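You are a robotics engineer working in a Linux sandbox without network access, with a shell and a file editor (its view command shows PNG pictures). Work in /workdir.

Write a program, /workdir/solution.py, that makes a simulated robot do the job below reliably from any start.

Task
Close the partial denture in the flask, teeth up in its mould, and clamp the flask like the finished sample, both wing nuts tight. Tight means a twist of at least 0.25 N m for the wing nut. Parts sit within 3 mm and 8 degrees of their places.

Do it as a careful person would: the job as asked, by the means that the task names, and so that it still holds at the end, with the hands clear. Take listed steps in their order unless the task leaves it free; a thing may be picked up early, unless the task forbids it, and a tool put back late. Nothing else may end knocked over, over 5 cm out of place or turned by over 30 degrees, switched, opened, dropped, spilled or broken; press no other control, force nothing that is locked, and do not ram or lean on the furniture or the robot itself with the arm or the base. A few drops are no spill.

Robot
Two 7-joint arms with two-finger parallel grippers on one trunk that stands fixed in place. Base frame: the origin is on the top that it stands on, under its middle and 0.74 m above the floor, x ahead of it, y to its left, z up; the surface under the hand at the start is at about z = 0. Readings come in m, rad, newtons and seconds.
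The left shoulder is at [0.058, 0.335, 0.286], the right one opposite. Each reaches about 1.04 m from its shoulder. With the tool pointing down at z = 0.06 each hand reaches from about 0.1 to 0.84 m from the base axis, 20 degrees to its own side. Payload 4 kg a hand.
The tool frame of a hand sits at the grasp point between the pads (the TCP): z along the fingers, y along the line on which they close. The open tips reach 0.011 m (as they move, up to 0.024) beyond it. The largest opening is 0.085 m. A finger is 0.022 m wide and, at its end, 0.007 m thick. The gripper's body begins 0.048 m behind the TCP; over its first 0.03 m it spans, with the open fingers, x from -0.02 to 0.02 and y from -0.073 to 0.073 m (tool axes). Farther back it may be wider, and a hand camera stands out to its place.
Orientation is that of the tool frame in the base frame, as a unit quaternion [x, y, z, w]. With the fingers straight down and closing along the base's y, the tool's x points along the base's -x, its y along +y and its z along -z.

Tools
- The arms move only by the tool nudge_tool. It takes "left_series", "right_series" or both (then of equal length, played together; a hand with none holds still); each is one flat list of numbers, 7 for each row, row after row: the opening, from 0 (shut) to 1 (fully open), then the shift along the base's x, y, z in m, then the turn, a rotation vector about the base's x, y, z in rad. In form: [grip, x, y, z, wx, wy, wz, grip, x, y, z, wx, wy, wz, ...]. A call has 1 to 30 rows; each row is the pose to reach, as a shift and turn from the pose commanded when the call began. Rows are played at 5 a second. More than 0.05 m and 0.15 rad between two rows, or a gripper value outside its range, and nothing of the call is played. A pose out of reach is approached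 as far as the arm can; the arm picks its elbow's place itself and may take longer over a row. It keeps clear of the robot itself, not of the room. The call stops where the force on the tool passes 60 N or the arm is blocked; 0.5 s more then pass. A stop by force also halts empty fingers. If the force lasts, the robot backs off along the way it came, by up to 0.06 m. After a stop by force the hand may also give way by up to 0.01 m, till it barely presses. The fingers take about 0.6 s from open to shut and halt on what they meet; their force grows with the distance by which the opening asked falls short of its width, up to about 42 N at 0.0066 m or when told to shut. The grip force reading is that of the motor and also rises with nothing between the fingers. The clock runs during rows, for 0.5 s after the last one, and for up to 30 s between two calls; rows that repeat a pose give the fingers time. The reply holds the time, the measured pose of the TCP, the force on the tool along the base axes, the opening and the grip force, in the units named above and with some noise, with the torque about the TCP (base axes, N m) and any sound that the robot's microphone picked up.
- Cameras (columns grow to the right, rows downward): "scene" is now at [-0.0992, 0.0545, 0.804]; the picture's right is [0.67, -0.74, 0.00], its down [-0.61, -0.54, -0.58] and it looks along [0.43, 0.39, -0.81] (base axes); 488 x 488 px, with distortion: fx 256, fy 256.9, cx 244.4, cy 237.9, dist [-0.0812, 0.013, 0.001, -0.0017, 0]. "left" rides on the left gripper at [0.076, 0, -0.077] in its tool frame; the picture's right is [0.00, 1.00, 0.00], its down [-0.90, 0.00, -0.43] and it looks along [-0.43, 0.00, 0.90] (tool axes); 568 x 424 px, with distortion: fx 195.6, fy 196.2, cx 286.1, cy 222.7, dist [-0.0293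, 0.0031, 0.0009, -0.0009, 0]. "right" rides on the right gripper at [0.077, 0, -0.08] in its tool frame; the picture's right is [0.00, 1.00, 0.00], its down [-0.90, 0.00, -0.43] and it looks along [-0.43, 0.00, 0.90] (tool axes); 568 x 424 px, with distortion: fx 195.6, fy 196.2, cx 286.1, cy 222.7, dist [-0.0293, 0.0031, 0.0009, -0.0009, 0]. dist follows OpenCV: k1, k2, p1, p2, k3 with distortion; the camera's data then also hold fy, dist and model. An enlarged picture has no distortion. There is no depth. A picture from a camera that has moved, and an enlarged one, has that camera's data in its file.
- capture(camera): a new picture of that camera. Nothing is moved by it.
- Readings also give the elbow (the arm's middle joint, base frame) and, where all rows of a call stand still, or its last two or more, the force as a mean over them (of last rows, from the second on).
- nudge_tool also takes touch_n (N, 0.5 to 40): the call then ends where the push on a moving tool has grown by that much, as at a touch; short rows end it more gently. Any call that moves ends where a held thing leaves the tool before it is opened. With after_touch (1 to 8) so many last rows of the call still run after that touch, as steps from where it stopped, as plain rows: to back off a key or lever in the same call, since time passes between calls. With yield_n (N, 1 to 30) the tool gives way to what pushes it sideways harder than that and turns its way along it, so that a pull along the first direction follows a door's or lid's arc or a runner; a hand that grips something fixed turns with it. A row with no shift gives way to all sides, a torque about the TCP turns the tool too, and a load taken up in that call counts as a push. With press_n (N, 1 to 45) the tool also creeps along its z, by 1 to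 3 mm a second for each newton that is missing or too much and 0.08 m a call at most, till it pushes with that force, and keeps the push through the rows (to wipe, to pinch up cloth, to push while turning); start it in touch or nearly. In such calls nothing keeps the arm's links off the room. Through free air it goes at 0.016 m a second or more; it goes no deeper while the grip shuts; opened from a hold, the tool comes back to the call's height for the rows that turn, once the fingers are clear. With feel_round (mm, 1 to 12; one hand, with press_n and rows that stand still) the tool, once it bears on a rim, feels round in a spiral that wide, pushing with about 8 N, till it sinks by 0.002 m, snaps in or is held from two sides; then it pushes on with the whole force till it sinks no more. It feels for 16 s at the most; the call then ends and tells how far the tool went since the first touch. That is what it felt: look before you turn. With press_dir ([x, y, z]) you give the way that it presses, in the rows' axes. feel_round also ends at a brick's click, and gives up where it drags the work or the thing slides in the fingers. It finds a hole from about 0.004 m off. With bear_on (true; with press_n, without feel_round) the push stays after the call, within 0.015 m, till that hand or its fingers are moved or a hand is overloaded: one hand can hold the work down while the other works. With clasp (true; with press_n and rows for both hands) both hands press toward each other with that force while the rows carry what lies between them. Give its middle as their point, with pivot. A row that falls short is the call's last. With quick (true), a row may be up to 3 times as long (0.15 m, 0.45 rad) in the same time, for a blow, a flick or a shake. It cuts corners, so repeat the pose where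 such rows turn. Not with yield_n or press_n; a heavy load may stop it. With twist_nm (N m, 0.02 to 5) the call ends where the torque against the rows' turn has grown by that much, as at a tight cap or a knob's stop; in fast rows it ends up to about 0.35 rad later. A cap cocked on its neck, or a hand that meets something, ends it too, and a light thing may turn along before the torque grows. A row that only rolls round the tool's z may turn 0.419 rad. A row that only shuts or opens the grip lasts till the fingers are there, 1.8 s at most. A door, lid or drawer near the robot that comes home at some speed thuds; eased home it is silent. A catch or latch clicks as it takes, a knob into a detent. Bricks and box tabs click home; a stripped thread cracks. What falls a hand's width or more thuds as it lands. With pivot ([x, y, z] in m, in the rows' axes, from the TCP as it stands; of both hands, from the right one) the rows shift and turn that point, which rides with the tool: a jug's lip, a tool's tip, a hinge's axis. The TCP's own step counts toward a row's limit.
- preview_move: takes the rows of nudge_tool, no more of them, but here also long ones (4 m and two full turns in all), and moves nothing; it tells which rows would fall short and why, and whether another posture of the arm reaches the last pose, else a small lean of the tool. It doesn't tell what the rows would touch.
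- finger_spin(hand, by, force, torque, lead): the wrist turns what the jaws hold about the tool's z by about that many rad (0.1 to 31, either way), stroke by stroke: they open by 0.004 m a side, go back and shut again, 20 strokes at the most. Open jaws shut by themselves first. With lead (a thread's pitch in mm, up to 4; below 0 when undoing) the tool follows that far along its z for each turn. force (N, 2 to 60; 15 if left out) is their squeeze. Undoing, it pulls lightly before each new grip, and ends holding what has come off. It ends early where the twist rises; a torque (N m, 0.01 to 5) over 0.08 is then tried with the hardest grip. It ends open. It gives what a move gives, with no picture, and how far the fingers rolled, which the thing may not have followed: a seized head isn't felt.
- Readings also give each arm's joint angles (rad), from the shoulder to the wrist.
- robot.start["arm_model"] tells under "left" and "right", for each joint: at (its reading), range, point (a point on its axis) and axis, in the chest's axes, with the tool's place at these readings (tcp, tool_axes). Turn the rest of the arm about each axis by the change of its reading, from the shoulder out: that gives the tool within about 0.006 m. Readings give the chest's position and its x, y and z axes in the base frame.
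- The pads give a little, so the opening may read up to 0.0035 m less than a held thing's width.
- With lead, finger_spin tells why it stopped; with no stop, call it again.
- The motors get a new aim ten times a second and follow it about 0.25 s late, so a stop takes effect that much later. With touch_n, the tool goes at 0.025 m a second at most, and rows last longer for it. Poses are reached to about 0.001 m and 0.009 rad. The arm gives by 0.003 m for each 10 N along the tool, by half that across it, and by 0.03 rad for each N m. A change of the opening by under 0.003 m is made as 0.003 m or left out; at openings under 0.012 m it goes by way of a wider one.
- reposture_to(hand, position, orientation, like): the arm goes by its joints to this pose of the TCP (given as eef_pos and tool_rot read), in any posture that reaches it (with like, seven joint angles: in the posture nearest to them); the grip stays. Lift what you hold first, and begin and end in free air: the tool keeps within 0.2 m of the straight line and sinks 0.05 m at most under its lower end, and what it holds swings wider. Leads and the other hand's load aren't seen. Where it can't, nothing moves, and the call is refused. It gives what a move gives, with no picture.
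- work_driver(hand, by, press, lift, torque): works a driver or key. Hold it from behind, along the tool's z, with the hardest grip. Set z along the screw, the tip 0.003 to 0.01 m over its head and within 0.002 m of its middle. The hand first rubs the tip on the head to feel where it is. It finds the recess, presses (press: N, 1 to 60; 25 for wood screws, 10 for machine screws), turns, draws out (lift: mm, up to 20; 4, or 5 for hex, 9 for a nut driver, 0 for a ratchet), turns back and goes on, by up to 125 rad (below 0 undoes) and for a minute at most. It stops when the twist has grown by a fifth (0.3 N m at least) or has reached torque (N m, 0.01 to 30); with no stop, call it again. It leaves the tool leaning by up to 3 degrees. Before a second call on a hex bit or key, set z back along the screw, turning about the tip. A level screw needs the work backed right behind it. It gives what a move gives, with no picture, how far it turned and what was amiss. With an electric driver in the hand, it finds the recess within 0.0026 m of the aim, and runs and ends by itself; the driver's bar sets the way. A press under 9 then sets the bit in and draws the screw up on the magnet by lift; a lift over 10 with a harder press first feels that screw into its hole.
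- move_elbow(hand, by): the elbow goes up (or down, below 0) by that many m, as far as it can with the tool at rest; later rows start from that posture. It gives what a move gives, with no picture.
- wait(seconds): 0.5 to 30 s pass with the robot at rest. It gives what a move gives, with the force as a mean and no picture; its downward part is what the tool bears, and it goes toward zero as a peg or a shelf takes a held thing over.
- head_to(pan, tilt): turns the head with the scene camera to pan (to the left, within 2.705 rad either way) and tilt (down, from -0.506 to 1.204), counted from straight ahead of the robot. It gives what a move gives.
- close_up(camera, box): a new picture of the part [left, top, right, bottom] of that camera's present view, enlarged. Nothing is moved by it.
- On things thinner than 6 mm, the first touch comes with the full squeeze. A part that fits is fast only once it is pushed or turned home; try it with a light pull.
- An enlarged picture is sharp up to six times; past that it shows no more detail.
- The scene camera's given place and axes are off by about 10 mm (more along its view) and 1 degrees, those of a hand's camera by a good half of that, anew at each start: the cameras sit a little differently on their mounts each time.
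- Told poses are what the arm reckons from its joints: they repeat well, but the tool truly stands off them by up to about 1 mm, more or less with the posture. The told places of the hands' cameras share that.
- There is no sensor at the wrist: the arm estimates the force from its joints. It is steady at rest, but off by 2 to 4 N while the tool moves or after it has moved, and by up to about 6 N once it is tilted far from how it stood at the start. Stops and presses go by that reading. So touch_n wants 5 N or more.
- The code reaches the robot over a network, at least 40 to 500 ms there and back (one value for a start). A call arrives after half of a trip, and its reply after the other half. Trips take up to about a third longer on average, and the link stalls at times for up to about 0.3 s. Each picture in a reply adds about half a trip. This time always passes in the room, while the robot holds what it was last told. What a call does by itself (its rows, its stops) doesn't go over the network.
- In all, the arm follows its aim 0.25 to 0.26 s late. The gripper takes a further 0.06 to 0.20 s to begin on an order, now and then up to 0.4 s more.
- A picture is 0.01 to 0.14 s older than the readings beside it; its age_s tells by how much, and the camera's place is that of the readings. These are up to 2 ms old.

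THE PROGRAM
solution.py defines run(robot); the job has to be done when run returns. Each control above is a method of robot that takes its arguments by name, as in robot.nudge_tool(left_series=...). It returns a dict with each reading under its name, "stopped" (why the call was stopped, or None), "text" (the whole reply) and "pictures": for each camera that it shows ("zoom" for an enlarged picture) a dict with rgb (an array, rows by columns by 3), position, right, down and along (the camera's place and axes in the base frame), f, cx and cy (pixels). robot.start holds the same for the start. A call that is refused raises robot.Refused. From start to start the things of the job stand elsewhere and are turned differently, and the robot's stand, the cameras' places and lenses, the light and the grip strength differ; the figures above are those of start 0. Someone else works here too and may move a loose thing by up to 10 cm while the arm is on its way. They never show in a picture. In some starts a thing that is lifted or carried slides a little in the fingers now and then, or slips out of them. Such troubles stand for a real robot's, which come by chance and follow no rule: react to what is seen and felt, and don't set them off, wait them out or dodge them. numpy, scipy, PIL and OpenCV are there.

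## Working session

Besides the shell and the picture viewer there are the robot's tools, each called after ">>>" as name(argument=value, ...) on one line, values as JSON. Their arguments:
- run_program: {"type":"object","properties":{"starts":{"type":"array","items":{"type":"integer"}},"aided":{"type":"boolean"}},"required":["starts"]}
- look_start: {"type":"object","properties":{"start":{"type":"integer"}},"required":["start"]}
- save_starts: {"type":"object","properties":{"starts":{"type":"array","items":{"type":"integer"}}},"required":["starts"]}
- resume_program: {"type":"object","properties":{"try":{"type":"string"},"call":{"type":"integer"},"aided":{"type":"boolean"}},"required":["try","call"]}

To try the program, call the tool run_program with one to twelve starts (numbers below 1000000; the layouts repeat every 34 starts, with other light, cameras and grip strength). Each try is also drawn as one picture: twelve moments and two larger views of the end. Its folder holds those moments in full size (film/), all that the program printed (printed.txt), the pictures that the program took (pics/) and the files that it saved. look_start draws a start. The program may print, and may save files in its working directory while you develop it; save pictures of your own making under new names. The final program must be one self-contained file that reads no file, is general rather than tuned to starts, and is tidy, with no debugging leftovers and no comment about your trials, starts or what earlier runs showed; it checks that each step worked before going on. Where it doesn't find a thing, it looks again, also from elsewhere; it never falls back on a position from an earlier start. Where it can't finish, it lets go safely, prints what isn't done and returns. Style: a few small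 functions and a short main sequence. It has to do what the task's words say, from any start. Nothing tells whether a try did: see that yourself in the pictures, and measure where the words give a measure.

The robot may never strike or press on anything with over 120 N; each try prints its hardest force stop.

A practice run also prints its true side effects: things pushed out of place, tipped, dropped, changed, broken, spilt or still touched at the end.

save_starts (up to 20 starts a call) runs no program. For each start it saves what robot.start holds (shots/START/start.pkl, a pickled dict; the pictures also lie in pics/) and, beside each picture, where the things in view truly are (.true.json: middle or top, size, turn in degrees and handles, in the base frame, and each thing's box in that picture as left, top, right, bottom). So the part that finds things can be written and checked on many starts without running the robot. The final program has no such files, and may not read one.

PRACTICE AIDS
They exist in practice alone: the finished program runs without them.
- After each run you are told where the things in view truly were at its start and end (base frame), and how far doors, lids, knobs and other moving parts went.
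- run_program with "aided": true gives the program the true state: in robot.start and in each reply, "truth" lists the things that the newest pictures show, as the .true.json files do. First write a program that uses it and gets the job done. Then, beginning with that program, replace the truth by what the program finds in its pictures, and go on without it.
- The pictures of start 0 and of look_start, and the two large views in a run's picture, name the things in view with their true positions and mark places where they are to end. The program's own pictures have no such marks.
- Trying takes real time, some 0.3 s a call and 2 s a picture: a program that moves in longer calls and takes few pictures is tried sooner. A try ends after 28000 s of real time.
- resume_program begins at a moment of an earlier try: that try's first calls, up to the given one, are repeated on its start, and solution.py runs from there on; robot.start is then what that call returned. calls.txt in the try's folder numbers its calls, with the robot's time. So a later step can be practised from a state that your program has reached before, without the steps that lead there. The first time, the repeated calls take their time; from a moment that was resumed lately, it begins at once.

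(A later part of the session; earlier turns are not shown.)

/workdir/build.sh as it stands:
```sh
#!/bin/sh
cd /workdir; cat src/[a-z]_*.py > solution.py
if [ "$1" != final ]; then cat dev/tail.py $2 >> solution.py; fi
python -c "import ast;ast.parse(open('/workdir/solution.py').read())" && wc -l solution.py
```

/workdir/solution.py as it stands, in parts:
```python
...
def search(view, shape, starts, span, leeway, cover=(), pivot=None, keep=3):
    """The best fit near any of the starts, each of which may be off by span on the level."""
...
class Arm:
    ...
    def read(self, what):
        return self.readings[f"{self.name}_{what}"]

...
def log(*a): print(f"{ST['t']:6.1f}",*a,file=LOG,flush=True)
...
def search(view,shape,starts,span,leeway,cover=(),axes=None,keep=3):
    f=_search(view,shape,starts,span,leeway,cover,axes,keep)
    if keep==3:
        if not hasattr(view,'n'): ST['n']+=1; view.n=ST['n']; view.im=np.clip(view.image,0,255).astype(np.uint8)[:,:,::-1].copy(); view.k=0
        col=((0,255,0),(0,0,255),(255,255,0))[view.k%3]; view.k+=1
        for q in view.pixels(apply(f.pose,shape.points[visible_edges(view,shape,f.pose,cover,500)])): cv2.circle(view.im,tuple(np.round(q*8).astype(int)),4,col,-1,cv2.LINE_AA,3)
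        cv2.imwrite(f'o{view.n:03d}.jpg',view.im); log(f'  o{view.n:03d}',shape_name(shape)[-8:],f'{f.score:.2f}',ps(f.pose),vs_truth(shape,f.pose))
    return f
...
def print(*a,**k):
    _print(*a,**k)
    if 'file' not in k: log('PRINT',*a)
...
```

>>> run_program(starts=[3000,3001,3002,3003,3004,3005,3006,3007,3008,3009,3010,3011], aided=true)

```text
start 3000: the program ran to its end; ended at 967 s after 630 calls; force stops 0; side effects: none; picture: runs/065_start3000/film.png
truly, at the start (base frame, m): flask clamp middle [0.226, -0.392, 0.047], turned -17.0 degrees; lower flask half middle [0.036, -0.192, 0.016], turned -96.0 degrees; partial denture middle [0.241, -0.573, 0.008], turned 138.0 degrees; flask ring middle [0.325, -0.275, 0.012], turned 66.0 degrees; flask lid middle [0.199, -0.237, 0.008], turned 42.0 degrees; pressure bar middle [0.247, -0.133, 0.005], turned -43.0 degrees; wing nut middle [0.348, -0.608, 0.009], turned 49.0 degrees; wing nut middle [0.417, -0.387, 0.009], turned -13.0 degrees; sample sign middle [0.517, -0.077, 0.081], turned -45.0 degrees; finished sample middle [0.436, -0.158, 0.049], turned -30.0 degrees; pumice tub middle [0.315, 0.16, 0.05], turned -25.0 degrees; gauze box middle [0.697, -0.208, 0.03], turned -54.0 degrees
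truly, at the end (base frame, m): flask clamp middle [0.317, -0.485, 0.047], turned 40.0 degrees; lower flask half middle [0.317, -0.485, 0.028], turned -140.0 degrees; flask ring middle [0.317, -0.485, 0.046], turned 40.0 degrees; flask lid middle [0.317, -0.485, 0.059], turned -140.0 degrees; pressure bar middle [0.318, -0.484, 0.072], turned 40.0 degrees; wing nut middle [0.273, -0.522, 0.087], turned 90.0 degrees; wing nut middle [0.362, -0.447, 0.087], turned 91.0 degrees; mask box middle [0.262, 0.488, 0.04], turned 139.0 degrees
The denture is closed in the flask, and both wing nuts are tight.

start 3001: the program ran to its end; ended at 1135 s after 656 calls; force stops 0; side effects: none; picture: runs/065_start3001/film.png
truly, at the start (base frame, m): flask clamp middle [0.423, -0.396, 0.047], turned 1.0 degrees; lower flask half middle [0.223, -0.029, 0.016], turned 103.0 degrees; partial denture middle [0.4, -0.629, 0.008], turned -155.0 degrees; flask ring middle [0.253, -0.435, 0.012], turned 36.0 degrees; flask lid middle [0.34, -0.261, 0.008], turned 130.0 degrees; pressure bar middle [0.141, -0.141, 0.005], turned -65.0 degrees; wing nut middle [0.309, -0.514, 0.009], turned -78.0 degrees; wing nut middle [0.178, -0.31, 0.009], turned 111.0 degrees; sample sign middle [0.517, -0.077, 0.081], turned -45.0 degrees; finished sample middle [0.436, -0.158, 0.049], turned -30.0 degrees; pumice tub middle [0.315, 0.16, 0.05], turned -25.0 degrees; gauze box middle [0.697, -0.208, 0.03], turned -54.0 degrees
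truly, at the end (base frame, m): flask clamp middle [0.423, -0.396, 0.047], turned 0.0 degrees; lower flask half middle [0.423, -0.395, 0.028], turned 0.0 degrees; partial denture middle [0.423, -0.396, 0.037], turned 0.0 degrees; flask ring middle [0.423, -0.396, 0.046], turned -180.0 degrees; flask lid middle [0.423, -0.396, 0.059], turned 180.0 degrees; pressure bar middle [0.424, -0.395, 0.072], turned -179.0 degrees; wing nut middle [0.365, -0.396, 0.087], turned 49.0 degrees; wing nut middle [0.481, -0.395, 0.087], turned -151.0 degrees; mask box middle [0.262, 0.488, 0.04], turned 139.0 degrees
Trouble: the wing nut slipped out of the fingers
The denture is closed in the flask, and both wing nuts are tight.

start 3002: the program ran to its end; ended at 839 s after 527 calls; force stops 0; side effects: none; picture: runs/065_start3002/film.png
truly, at the start (base frame, m): flask clamp middle [0.284, 0.552, 0.047], turned -143.0 degrees; lower flask half middle [0.504, 0.569, 0.016], turned -22.0 degrees; partial denture middle [0.172, 0.67, 0.008], turned 59.0 degrees; flask ring middle [0.409, 0.748, 0.012], turned -148.0 degrees; flask lid middle [0.474, 0.306, 0.008], turned -76.0 degrees; pressure bar middle [0.332, 0.37, 0.005], turned 96.0 degrees; wing nut middle [0.407, 0.492, 0.009], turned 135.0 degrees; wing nut middle [0.498, 0.723, 0.009], turned -19.0 degrees; folded yellow t-shirt middle [0.352, -0.105, 0.031], turned 91.0 degrees; folded yellow t-shirt middle [0.349, -0.109, 0.01], turned 89.0 degrees; finished sample middle [0.104, 0.52, 0.049], turned 105.0 degrees
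truly, at the end (base frame, m): flask clamp middle [0.297, 0.567, 0.047], turned -81.0 degrees; lower flask half middle [0.297, 0.567, 0.028], turned 99.0 degrees; flask ring middle [0.297, 0.567, 0.046], turned -81.0 degrees; flask lid middle [0.296, 0.567, 0.059], turned 99.0 degrees; pressure bar middle [0.297, 0.567, 0.072], turned 99.0 degrees; wing nut middle [0.288, 0.624, 0.087], turned 133.0 degrees; wing nut middle [0.306, 0.51, 0.087], turned -49.0 degrees; finished sample middle [0.104, 0.52, 0.049], turned 105.0 degrees; sample sign middle [-0.011, 0.52, 0.081], turned 90.0 degrees
The denture is closed in the flask, and both wing nuts are tight.

start 3003: the program ran to its end; ended at 992 s after 595 calls; force stops 0; side effects: none; picture: runs/065_start3003/film.png
truly, at the start (base frame, m): flask clamp middle [0.457, 0.628, 0.047], turned -158.0 degrees; lower flask half middle [0.515, 0.279, 0.016], turned 166.0 degrees; partial denture middle [0.201, 0.579, 0.008], turned -138.0 degrees; flask ring middle [0.292, 0.689, 0.012], turned 55.0 degrees; flask lid middle [0.371, 0.306, 0.008], turned -77.0 degrees; pressure bar middle [0.333, 0.437, 0.005], turned 62.0 degrees; wing nut middle [0.454, 0.769, 0.009], turned 26.0 degrees; wing nut middle [0.528, 0.417, 0.009], turned 84.0 degrees; folded yellow t-shirt middle [0.352, -0.105, 0.031], turned 91.0 degrees; folded yellow t-shirt middle [0.349, -0.109, 0.01], turned 89.0 degrees; gauze box middle [-0.046, 0.74, 0.03], turned 81.0 degrees; finished sample middle [0.104, 0.52, 0.049], turned 105.0 degrees; sample sign middle [-0.011, 0.52, 0.081], turned 90.0 degrees
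truly, at the end (base frame, m): flask clamp middle [0.455, 0.63, 0.047], turned -160.0 degrees; lower flask half middle [0.455, 0.63, 0.028], turned -160.0 degrees; partial denture middle [0.455, 0.63, 0.037], turned -160.0 degrees; flask ring middle [0.455, 0.63, 0.046], turned 20.0 degrees; flask lid middle [0.455, 0.629, 0.059], turned 20.0 degrees; pressure bar middle [0.455, 0.63, 0.072], turned 20.0 degrees; wing nut middle [0.401, 0.61, 0.087], turned -123.0 degrees; wing nut middle [0.51, 0.65, 0.087], turned 65.0 degrees; finished sample middle [0.104, 0.52, 0.049], turned 105.0 degrees; sample sign middle [-0.011, 0.52, 0.081], turned 90.0 degrees
truly, parts that move: teal box right back ear turns from 90 (shut) to 0 (open) degrees: 0 at the start, 0 to 0 on the way, 0 at the end
Trouble: the flask lid slipped out of the fingers
The denture is closed in the flask, and both wing nuts are tight.

start 3004: the program ran to its end; ended at 1157 s after 633 calls; force stops 0; side effects: none; picture: runs/065_start3004/film.png
truly, at the start (base frame, m): flask clamp middle [0.347, 0.722, 0.047], turned -138.0 degrees; lower flask half middle [0.428, 0.242, 0.016], turned 123.0 degrees; partial denture middle [0.462, 0.358, 0.008], turned -166.0 degrees; flask ring middle [0.484, 0.478, 0.012], turned -34.0 degrees; flask lid middle [0.372, 0.504, 0.008], turned 115.0 degrees; pressure bar middle [0.252, 0.311, 0.005], turned 61.0 degrees; wing nut middle [0.326, 0.592, 0.009], turned -142.0 degrees; wing nut middle [0.289, 0.459, 0.009], turned -155.0 degrees; folded yellow t-shirt middle [0.352, -0.105, 0.031], turned 91.0 degrees; folded yellow t-shirt middle [0.349, -0.109, 0.01], turned 89.0 degrees; finished sample middle [0.104, 0.52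, 0.049], turned 105.0 degrees
truly, at the end (base frame, m): flask clamp middle [0.344, 0.725, 0.047], turned -138.0 degrees; lower flask half middle [0.344, 0.725, 0.028], turned -138.0 degrees; partial denture middle [0.344, 0.725, 0.037], turned -138.0 degrees; flask ring middle [0.344, 0.725, 0.046], turned 42.0 degrees; flask lid middle [0.344, 0.725, 0.059], turned 42.0 degrees; pressure bar middle [0.344, 0.725, 0.072], turned 43.0 degrees; wing nut middle [0.301, 0.686, 0.087], turned 92.0 degrees; wing nut middle [0.387, 0.764, 0.087], turned 102.0 degrees; finished sample middle [0.104, 0.52, 0.049], turned 105.0 degrees; sample sign middle [-0.011, 0.52, 0.081], turned 90.0 degrees
truly, parts that move: teal box right back ear turns from 90 (shut) to 0 (open) degrees: 0 at the start, 0 to 0 on the way, 0 at the end
Trouble: the fingers did not close on the pressure bar
The denture is closed in the flask, and both wing nuts are tight.

start 3005: the program ran to its end; ended at 1244 s after 765 calls; force stops 0; side effects: none; picture: runs/065_start3005/film.png
truly, at the start (base frame, m): flask clamp middle [0.191, -0.438, 0.047], turned -149.0 degrees; lower flask half middle [0.344, -0.32, 0.016], turned -160.0 degrees; partial denture middle [0.221, -0.61, 0.008], turned 31.0 degrees; flask ring middle [0.289, -0.528, 0.012], turned 18.0 degrees; flask lid middle [0.116, -0.217, 0.008], turned 135.0 degrees; pressure bar middle [0.21, -0.189, 0.005], turned -39.0 degrees; wing nut middle [0.367, -0.436, 0.009], turned -127.0 degrees; wing nut middle [0.396, -0.538, 0.009], turned -84.0 degrees; sample sign middle [0.482, -0.112, 0.081], turned -45.0 degrees; finished sample middle [0.4, -0.194, 0.049], turned -30.0 degrees; gauze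 box middle [0.662, -0.243, 0.03], turned -54.0 degrees; pumice tub middle [0.28, 0.124, 0.05], turned -25.0 degrees
truly, at the end (base frame, m): flask clamp middle [0.488, -0.43, 0.047], turned -180.0 degrees; lower flask half middle [0.488, -0.43, 0.028], turned -180.0 degrees; flask ring middle [0.489, -0.43, 0.046], turned 0.0 degrees; flask lid middle [0.489, -0.43, 0.059], turned 0.0 degrees; pressure bar middle [0.489, -0.43, 0.072], turned -180.0 degrees; wing nut middle [0.43, -0.431, 0.087], turned -131.0 degrees; wing nut middle [0.546, -0.43, 0.087], turned -133.0 degrees; mask box middle [0.226, 0.453, 0.04], turned 139.0 degrees
truly, parts that move: teal box inner wall turns from 90 (shut) to 0 (open) degrees: -0 at the start, -0 to -0 on the way, -0 at the end; teal box wall top turns from 90 (shut) to 0 (open) degrees: -0 at the start, -0 to -0 on the way, -0 at the end; teal box front wall turns from 90 (shut) to 0 (open) degrees: -0 at the start, -0 to -0 on the way, -0 at the end
Trouble: the flask lid slipped out of the fingers
Trouble: the pressure bar slipped out of the fingers
The denture is closed in the flask, and both wing nuts are tight.

start 3006: the program ran to its end; ended at 850 s after 607 calls; force stops 0; side effects: none; picture: runs/065_start3006/film.png
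truly, at the start (base frame, m): flask clamp middle [0.433, 0.522, 0.047], turned -119.0 degrees; lower flask half middle [0.477, 0.279, 0.016], turned 92.0 degrees; partial denture middle [0.577, 0.644, 0.008], turned -73.0 degrees; flask ring middle [0.561, 0.736, 0.012], turned -102.0 degrees; flask lid middle [0.187, 0.312, 0.008], turned 151.0 degrees; pressure bar middle [0.282, 0.324, 0.005], turned 104.0 degrees; wing nut middle [0.297, 0.65, 0.009], turned 141.0 degrees; wing nut middle [0.539, 0.498, 0.009], turned -71.0 degrees; folded yellow t-shirt middle [0.402, -0.155, 0.031], turned 91.0 degrees; folded yellow t-shirt middle [0.399, -0.159, 0.01], turned 89.0 degrees; finished sample middle [0.154, 0.47, 0.049], turned 105.0 degrees
truly, at the end (base frame, m): flask clamp middle [0.424, 0.527, 0.047], turned -123.0 degrees; lower flask half middle [0.424, 0.527, 0.028], turned -122.0 degrees; partial denture middle [0.424, 0.527, 0.037], turned -122.0 degrees; flask ring middle [0.424, 0.527, 0.046], turned -122.0 degrees; flask lid middle [0.424, 0.527, 0.059], turned 58.0 degrees; pressure bar middle [0.424, 0.527, 0.072], turned 57.0 degrees; wing nut middle [0.393, 0.478, 0.087], turned 119.0 degrees; wing nut middle [0.456, 0.575, 0.087], turned -73.0 degrees; finished sample middle [0.154, 0.47, 0.049], turned 105.0 degrees; sample sign middle [0.039, 0.47, 0.081], turned 90.0 degrees; gauze box middle [0.004, 0.69, 0.03], turned 81.0 degrees
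truly, parts that move: teal box right back ear turns from 90 (shut) to 0 (open) degrees: 0 at the start, 0 to 0 on the way, 0 at the end; teal box right lid wing turns from 90 (shut) to 0 (open) degrees: 0 at the start, 0 to 0 on the way, 0 at the end; teal box right side turns from 90 (shut) to 0 (open) degrees: -0 at the start, -0 to -0 on the way, -0 at the end
The denture is closed in the flask, and both wing nuts are tight.

start 3007: the program ran to its end; ended at 1048 s after 598 calls; force stops 0; side effects: none; picture: runs/065_start3007/film.png
truly, at the start (base frame, m): flask clamp middle [0.264, 0.528, 0.047], turned 121.0 degrees; lower flask half middle [0.387, 0.331, 0.016], turned -55.0 degrees; partial denture middle [0.432, 0.646, 0.008], turned 148.0 degrees; flask ring middle [0.384, 0.722, 0.012], turned -87.0 degrees; flask lid middle [0.239, 0.346, 0.008], turned -165.0 degrees; pressure bar middle [0.149, 0.444, 0.005], turned 84.0 degrees; wing nut middle [0.256, 0.727, 0.009], turned -146.0 degrees; wing nut middle [0.176, 0.746, 0.009], turned 131.0 degrees; folded yellow t-shirt middle [0.252, -0.105, 0.031], turned 91.0 degrees; folded yellow t-shirt middle [0.249, -0.109, 0.01], turned 89.0 degrees; gauze box middle [-0.146, 0.74, 0.03], turned 81.0 degrees; finished sample middle [0.004, 0.52, 0.049], turned 105.0 degrees; sample sign middle [-0.111, 0.52, 0.081], turned 90.0 degrees
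truly, at the end (base frame, m): flask clamp middle [0.264, 0.527, 0.047], turned 120.0 degrees; lower flask half middle [0.264, 0.527, 0.028], turned 120.0 degrees; partial denture middle [0.265, 0.527, 0.037], turned 120.0 degrees; flask ring middle [0.265, 0.527, 0.046], turned -60.0 degrees; flask lid middle [0.265, 0.527, 0.059], turned -60.0 degrees; pressure bar middle [0.264, 0.527, 0.072], turned 120.0 degrees; wing nut middle [0.293, 0.477, 0.087], turned 169.0 degrees; wing nut middle [0.235, 0.578, 0.087], turned -1.0 degrees; finished sample middle [0.004, 0.52, 0.049], turned 105.0 degrees
Trouble: the flask ring is not where it was
The denture is closed in the flask, and both wing nuts are tight.

start 3008: the program ran to its end; ended at 901 s after 607 calls; force stops 0; side effects: none; picture: runs/065_start3008/film.png
truly, at the start (base frame, m): flask clamp middle [0.463, 0.277, 0.047], turned -65.0 degrees; lower flask half middle [0.486, 0.424, 0.016], turned 179.0 degrees; partial denture middle [0.397, 0.743, 0.008], turned 9.0 degrees; flask ring middle [0.378, 0.647, 0.012], turned -63.0 degrees; flask lid middle [0.347, 0.43, 0.008], turned -91.0 degrees; pressure bar middle [0.244, 0.454, 0.005], turned 113.0 degrees; wing nut middle [0.482, 0.665, 0.009], turned -60.0 degrees; wing nut middle [0.27, 0.67, 0.009], turned 151.0 degrees; folded yellow t-shirt middle [0.352, -0.105, 0.031], turned 91.0 degrees; gauze box middle [-0.046, 0.74, 0.03], turned 81.0 degrees; finished sample middle [0.104, 0.52, 0.049], turned 105.0 degrees; folded yellow t-shirt middle [0.349, -0.109, 0.01], turned 89.0 degrees; sample sign middle [-0.011, 0.52, 0.081], turned 90.0 degrees
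truly, at the end (base frame, m): flask clamp middle [0.464, 0.278, 0.047], turned -64.0 degrees; lower flask half middle [0.465, 0.278, 0.028], turned 116.0 degrees; partial denture middle [0.465, 0.279, 0.037], turned 117.0 degrees; flask ring middle [0.465, 0.278, 0.046], turned -64.0 degrees; flask lid middle [0.465, 0.278, 0.059], turned 116.0 degrees; pressure bar middle [0.465, 0.277, 0.072], turned -64.0 degrees; wing nut middle [0.439, 0.33, 0.087], turned -29.0 degrees; wing nut middle [0.49, 0.226, 0.087], turned -27.0 degrees; finished sample middle [0.104, 0.52, 0.049], turned 105.0 degrees; sample sign middle [-0.011, 0.52, 0.081], turned 90.0 degrees
Trouble: the denture slipped out of the fingers
Trouble: the flask ring slipped out of the fingers
The denture is closed in the flask, and both wing nuts are tight.

start 3009: the program ran to its end; ended at 1604 s after 907 calls; force stops 0; side effects: none; picture: runs/065_start3009/film.png
truly, at the start (base frame, m): flask clamp middle [0.334, -0.379, 0.047], turned 60.0 degrees; lower flask half middle [0.007, -0.193, 0.016], turned 57.0 degrees; partial denture middle [0.254, -0.19, 0.008], turned -156.0 degrees; flask ring middle [0.433, -0.48, 0.012], turned 90.0 degrees; flask lid middle [0.309, -0.036, 0.008], turned 133.0 degrees; pressure bar middle [0.196, -0.258, 0.005], turned -59.0 degrees; wing nut middle [0.207, -0.517, 0.009], turned -109.0 degrees; wing nut middle [0.203, -0.418, 0.009], turned 100.0 degrees; sample sign middle [0.517, -0.077, 0.081], turned -45.0 degrees; finished sample middle [0.436, -0.158, 0.049], turned -30.0 degrees; gauze box middle [0.697, -0.208, 0.03], turned -54.0 degrees; pumice tub middle [0.315, 0.16, 0.05], turned -25.0 degrees
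truly, at the end (base frame, m): flask clamp middle [0.334, -0.379, 0.047], turned 60.0 degrees; lower flask half middle [0.334, -0.38, 0.028], turned 60.0 degrees; flask ring middle [0.335, -0.38, 0.046], turned -120.0 degrees; flask lid middle [0.335, -0.38, 0.059], turned 60.0 degrees; pressure bar middle [0.335, -0.379, 0.072], turned -120.0 degrees; wing nut middle [0.305, -0.429, 0.087], turned -73.0 degrees; wing nut middle [0.364, -0.329, 0.087], turned -72.0 degrees; mask box middle [0.262, 0.488, 0.04], turned 139.0 degrees
truly, parts that move: teal box inner wall turns from 90 (shut) to 0 (open) degrees: -0 at the start, -0 to -0 on the way, -0 at the end; teal box front wall turns from 90 (shut) to 0 (open) degrees: -0 at the start, -0 to -0 on the way, -0 at the end
Trouble: the wing nut slipped out of the fingers
Trouble: the wing nut slipped out of the fingers
Trouble: the wing nut slipped out of the fingers
The denture is closed in the flask, and both wing nuts are tight.

start 3010: the program ran to its end; ended at 820 s after 579 calls; force stops 0; side effects: none; picture: runs/065_start3010/film.png
truly, at the start (base frame, m): flask clamp middle [0.267, 0.514, 0.047], turned 6.0 degrees; lower flask half middle [0.415, 0.602, 0.016], turned 180.0 degrees; partial denture middle [0.19, 0.678, 0.008], turned -22.0 degrees; flask ring middle [0.471, 0.466, 0.012], turned 99.0 degrees; flask lid middle [0.451, 0.251, 0.008], turned 141.0 degrees; pressure bar middle [0.331, 0.354, 0.005], turned 80.0 degrees; wing nut middle [0.132, 0.668, 0.009], turned -147.0 degrees; wing nut middle [0.356, 0.742, 0.009], turned 50.0 degrees; folded yellow t-shirt middle [0.352, -0.105, 0.031], turned 91.0 degrees; finished sample middle [0.104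, 0.52, 0.049], turned 105.0 degrees; folded yellow t-shirt middle [0.349, -0.109, 0.01], turned 89.0 degrees; sample sign middle [-0.011, 0.52, 0.081], turned 90.0 degrees; gauze box middle [-0.046, 0.74, 0.03], turned 81.0 degrees
truly, at the end (base frame, m): flask clamp middle [0.267, 0.59, 0.047], turned 57.0 degrees; lower flask half middle [0.266, 0.59, 0.028], turned -124.0 degrees; partial denture middle [0.267, 0.59, 0.037], turned -123.0 degrees; flask ring middle [0.267, 0.589, 0.046], turned 56.0 degrees; flask lid middle [0.267, 0.589, 0.059], turned -123.0 degrees; pressure bar middle [0.267, 0.591, 0.072], turned 57.0 degrees; wing nut middle [0.235, 0.542, 0.087], turned -92.0 degrees; wing nut middle [0.299, 0.638, 0.087], turned -95.0 degrees; finished sample middle [0.104, 0.52, 0.049], turned 105.0 degrees; sample sign middle [-0.011, 0.52, 0.081], turned 90.0 degrees; gauze box middle [-0.046, 0.74, 0.03], turned 81.0 degrees
truly, parts that move: teal box right back ear turns from 90 (shut) to 0 (open) degrees: 0 at the start, 0 to 0 on the way, 0 at the end
The denture is closed in the flask, and both wing nuts are tight.

start 3011: the program ran to its end; ended at 1189 s after 697 calls; force stops 0; side effects: none; picture: runs/065_start3011/film.png
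truly, at the start (base frame, m): flask clamp middle [0.377, 0.49, 0.047], turned 103.0 degrees; lower flask half middle [0.477, 0.192, 0.016], turned -91.0 degrees; partial denture middle [0.278, 0.578, 0.008], turned 74.0 degrees; flask ring middle [0.371, 0.307, 0.012], turned 105.0 degrees; flask lid middle [0.499, 0.404, 0.008], turned 77.0 degrees; pressure bar middle [0.271, 0.375, 0.005], turned 91.0 degrees; wing nut middle [0.306, 0.637, 0.009], turned 73.0 degrees; wing nut middle [0.263, 0.702, 0.009], turned -106.0 degrees; folded yellow t-shirt middle [0.352, -0.105, 0.031], turned 91.0 degrees; gauze box middle [-0.046, 0.74, 0.03], turned 81.0 degrees; folded yellow t-shirt middle [0.349, -0.109, 0.01], turned 89.0 degrees; finished sample middle [0.104, 0.52, 0.049], turned 105.0 degrees; sample sign middle [-0.011, 0.52, 0.081], turned 90.0 degrees
truly, at the end (base frame, m): flask clamp middle [0.376, 0.489, 0.047], turned 100.0 degrees; lower flask half middle [0.376, 0.489, 0.028], turned 101.0 degrees; partial denture middle [0.376, 0.489, 0.037], turned 100.0 degrees; flask ring middle [0.376, 0.489, 0.046], turned -79.0 degrees; flask lid middle [0.377, 0.489, 0.059], turned 100.0 degrees; pressure bar middle [0.376, 0.488, 0.072], turned 101.0 degrees; wing nut middle [0.386, 0.432, 0.087], turned -42.0 degrees; wing nut middle [0.365, 0.546, 0.087], turned 148.0 degrees; finished sample middle [0.104, 0.52, 0.049], turned 105.0 degrees; sample sign middle [-0.011, 0.52, 0.081], turned 90.0 degrees
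truly, parts that move: teal box right back ear turns from 90 (shut) to 0 (open) degrees: 0 at the start, 0 to 0 on the way, 0 at the end
Trouble: the lower flask half is not where it was
Trouble: the wing nut slipped out of the fingers
Trouble: the wing nut slipped out of the fingers
The denture is closed in the flask, and both wing nuts are tight.
```

```bash
cd /workdir; python - <<'EOF'
import glob,re,numpy as np
for d in sorted(glob.glob('runs/06[45]_*')):
    L=open(d+'/log.txt').read().split('\n')
    i=max(k for k,l in enumerate(L) if re.search(r'o\d+ denture',l))
    low=[l for l in L[:i] if 'ask half' in l and ' o' in l][-1]
    g=lambda l:(np.array(re.search(r'\[([^|]*)\|',l).group(1).split(),float),float(re.search(r'\| (\S+)',l).group(1)),np.array(re.search(r'err \[([^\]]*)\]',l).group(1).split(),float),float(re.search(r'yaw (\S+)',l).group(1)),re.search(r'tilt (\d+)',l).group(1))
    a,b=g(L[i]),g(low)
    off=(a[0]-a[2])-(b[0]-b[2]); yaw=((a[1]-a[3])-(b[1]-b[3])+180)%360-180
    T=[float(re.search(r' T (\S+)',l).group(1)) for l in L if ' turn 14 ' in l]
    print(d[5:],'denture off mould',off.round(1),'yaw',round(yaw),'tilt',a[4],'| top twists',np.sort(T)[-4:].round(2))
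EOF
./build.sh final && python dev/lint.py; cp solution.py final_v3.py.txt; rm -rf src_bak14; cp -r src src_bak14; grep -n "open(\|truth\|pickle\|imwrite" solution.py; diff final_v2.py.txt solution.py
```

```text
064_start2014 denture off mould [-0.1 -0.1 18.3] yaw 0 tilt 0 | top twists [0.41 0.54 0.65 0.82]
064_start2023 denture off mould [ 0.   0.  18.3] yaw 0 tilt 0 | top twists [0.46 0.48 0.6  0.88]
064_start2024 denture off mould [ 0.   1.1 18.3] yaw 0 tilt 0 | top twists [0.37 0.4  0.61 0.81]
064_start2025 denture off mould [ 0.   1.3 18.3] yaw 0 tilt 0 | top twists [0.5  0.55 0.88 0.98]
064_start2026 denture off mould [-0.1 -0.3 18.3] yaw 1 tilt 0 | top twists [0.31 0.45 0.8  0.93]
064_start2027 denture off mould [ 1.  -1.1 18.3] yaw 0 tilt 0 | top twists [0.48 0.53 0.55 0.76]
064_start2028 denture off mould [ 0.   1.  18.3] yaw 0 tilt 0 | top twists [0.44 0.58 0.68 0.79]
064_start2029 denture off mould [ 1.   0.1 18.3] yaw 0 tilt 0 | top twists [0.4  0.49 0.54 0.68]
064_start2030 denture off mould [ 0.1  1.  18.3] yaw 1 tilt 0 | top twists [0.45 0.5  0.52 0.79]
064_start2031 denture off mould [-1.   0.  18.3] yaw 0 tilt 0 | top twists [0.48 0.51 0.66 0.68]
064_start2032 denture off mould [ 0.  -0.1 18.3] yaw 0 tilt 0 | top twists [0.45 0.57 0.61 0.72]
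064_start2033 denture off mould [ 0.1 -0.1 18.3] yaw 0 tilt 0 | top twists [0.49 0.52 0.61 0.62]
065_start3000 denture off mould [ 0.9 -1.1 18.3] yaw 0 tilt 0 | top twists [0.32 0.43 0.6  0.88]
065_start3001 denture off mould [ 1.1 -1.  18.3] yaw 0 tilt 0 | top twists [0.51 0.52 0.71 0.76]
065_start3002 denture off mould [-1.2  0.3 18.3] yaw 0 tilt 0 | top twists [0.5  0.5  0.6  0.65]
065_start3003 denture off mould [ 1.   0.  18.3] yaw 0 tilt 0 | top twists [0.43 0.5  0.65 0.7 ]
065_start3004 denture off mould [ 0.   0.  18.3] yaw 0 tilt 0 | top twists [0.54 0.58 0.63 0.67]
065_start3005 denture off mould [ 0.  -1.  18.3] yaw 0 tilt 0 | top twists [0.44 0.52 0.56 0.72]
065_start3006 denture off mould [ 1.   0.1 18.3] yaw 0 tilt 0 | top twists [0.52 0.53 0.57 0.69]
065_start3007 denture off mould [ 0.   0.  18.3] yaw 0 tilt 0 | top twists [0.44 0.51 0.51 0.74]
065_start3008 denture off mould [ 0.   0.1 18.3] yaw 0 tilt 0 | top twists [0.42 0.52 0.64 0.68]
065_start3009 denture off mould [-1.1  0.1 18.3] yaw 0 tilt 0 | top twists [0.54 0.56 0.65 0.73]
065_start3010 denture off mould [ 1.   0.1 18.3] yaw 0 tilt 0 | top twists [0.47 0.53 0.81 1.04]
065_start3011 denture off mould [ 0.   1.  18.3] yaw 0 tilt 0 | top twists [0.49 0.53 0.61 0.65]
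1942 solution.py
unused run
long fn find_anyhow 25
long fn take_nut 27
lines >120: 0  >130: []
253,254c253,254
<     links = [(x, k * (y + out), tip - back) for x in (-20, -10, 0, 10, 20)
<              for out, back in ((24, 42), (31, 58), (31, 78))
---
>     links = [(x, k * np.interp(back, (42, 50, 84), (y + 24, y + 31, 64 + y / 5)), tip - back)
>              for x in (-20, -10, 0, 10, 20) for back in (42, 58, 70, 84, 98)
778a779,781
>     def seat_like(self, pose):
>         return min(self.seats, key=lambda seat: abs(change(seat, pose)[5]))
> 
1493a1497,1504
> def follow_clamp(bench, before):
>     """Moves the seated parts along with the clamp; as its ends are alike, it is taken to have turned the least."""
>     clamp = bench.clamp
>     clamp.pose = min((clamp.pose, clamp.pose @ HALF_TURN), key=lambda pose: abs(change(before, pose)[5]))
>     for part in bench.stack[1:]:
>         part.pose, part.lead = clamp.pose @ inv(before) @ part.pose, 0.0
> 
> 
1502,1503c1513,1514
<         for part in bench.stack[1:]:
<             part.pose = bench.clamp.pose @ inv(before) @ part.pose
---
>         if bench.clamp in missing and len(bench.stack) > 1:
>             follow_clamp(bench, before)
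1576c1587
<     """Turns a part's pose by half a turn where its two ends fit the picture better so."""
---
>     """Whether a part's two ends fit the picture as they were thought to lie; if not, its pose is turned round."""
1582a1594,1595
>             return False
>     return True
1647d1659
<     part.failed.clear()
1653a1666,1674
> 
> 
> def lift(bench, arm):
>     """Takes a gripped part up and clear of the clamp."""
>     part, square = arm.load, squared(arm.load.kind, arm.load.pose)
>     steps = part.points - apply(square, part.kind.shape.points)
>     if np.ptp(steps[:, 2]) > 0.002 and (part.near_seat or (part is bench.bar and part.pose[2, 3] > 0.05)):
>         level = shifted(square, (*steps[:, :2].mean(0), steps[:, 2].max()))
>         arm.move(level @ arm.grip.pose, step=0.003)     # it may be cocked on a stud or pin: its low side goes first
1709c1730
< def line_up(bench, arm, turn, span):
---
> def line_up(bench, arm, goal, span):
1716c1737,1739
<     return part.seat @ turn @ arm.grip.pose
---
>     if part.kind is DENTURE and not right_way_round(view, part.base, bench.cover(part.base)):
>         raise Trouble("the mould lies the other way round")
>     return part.seat_like(goal) @ arm.grip.pose
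1722,1724c1745,1746
<     turn = inv(part.seat) @ goal
<     travel(bench, arm, raised(goal @ arm.grip.pose, 0.112 - goal[2, 3]))
<     tool = line_up(bench, arm, turn, 0.012)
---
>     travel(bench, arm, raised(part.seat_like(goal) @ arm.grip.pose, 0.112 - goal[2, 3]))
>     tool = line_up(bench, arm, goal, 0.012)
1729c1751
<         tool = line_up(bench, arm, turn, 0.003) @ frame((*aside, 0))
---
>         tool = line_up(bench, arm, goal, 0.003) @ frame((*aside, 0))
1748c1770
<     seat = min(part.seats, key=lambda seat: abs(change(seat, part.pose)[5]))
---
>     seat = part.seat_like(part.pose)
1758c1780
<     part.failed.append(part.pose @ move.grip.pose)      # until it is in the fingers
---
>     part.failed.append(part.pose @ move.grip.pose)      # until it is lifted
1764a1787,1788
>     lift(bench, move.arm)
>     part.failed.clear()
1868c1892
< def repeat(bench, step, until, tries=10):
---
> def repeat(bench, step, until, tries=15):
1871c1895
<     for _ in range(40):
---
>     for _ in range(60):
```

```bash
cd /workdir && cmp solution.py final_v3.py.txt && echo same && python dev/lint.py; wc -l solution.py; ls runs | tail -5; grep -n "open(\|truth\|import " solution.py | head -20
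```

```text
same
unused run
long fn find_anyhow 25
long fn take_nut 27
lines >120: 0  >130: []
1942 solution.py
065_start3007
065_start3008
065_start3009
065_start3010
065_start3011
6:from contextlib import suppress
7:from dataclasses import dataclass, field
8:from functools import cache, lru_cache
9:from itertools import islice, product
11:import cv2
12:import numpy as np
13:from numpy.linalg import inv, norm
14:from scipy.ndimage import binary_fill_holes, maximum_filter1d
15:from scipy.spatial import KDTree
16:from scipy.spatial.transform import Rotation as Rot
```

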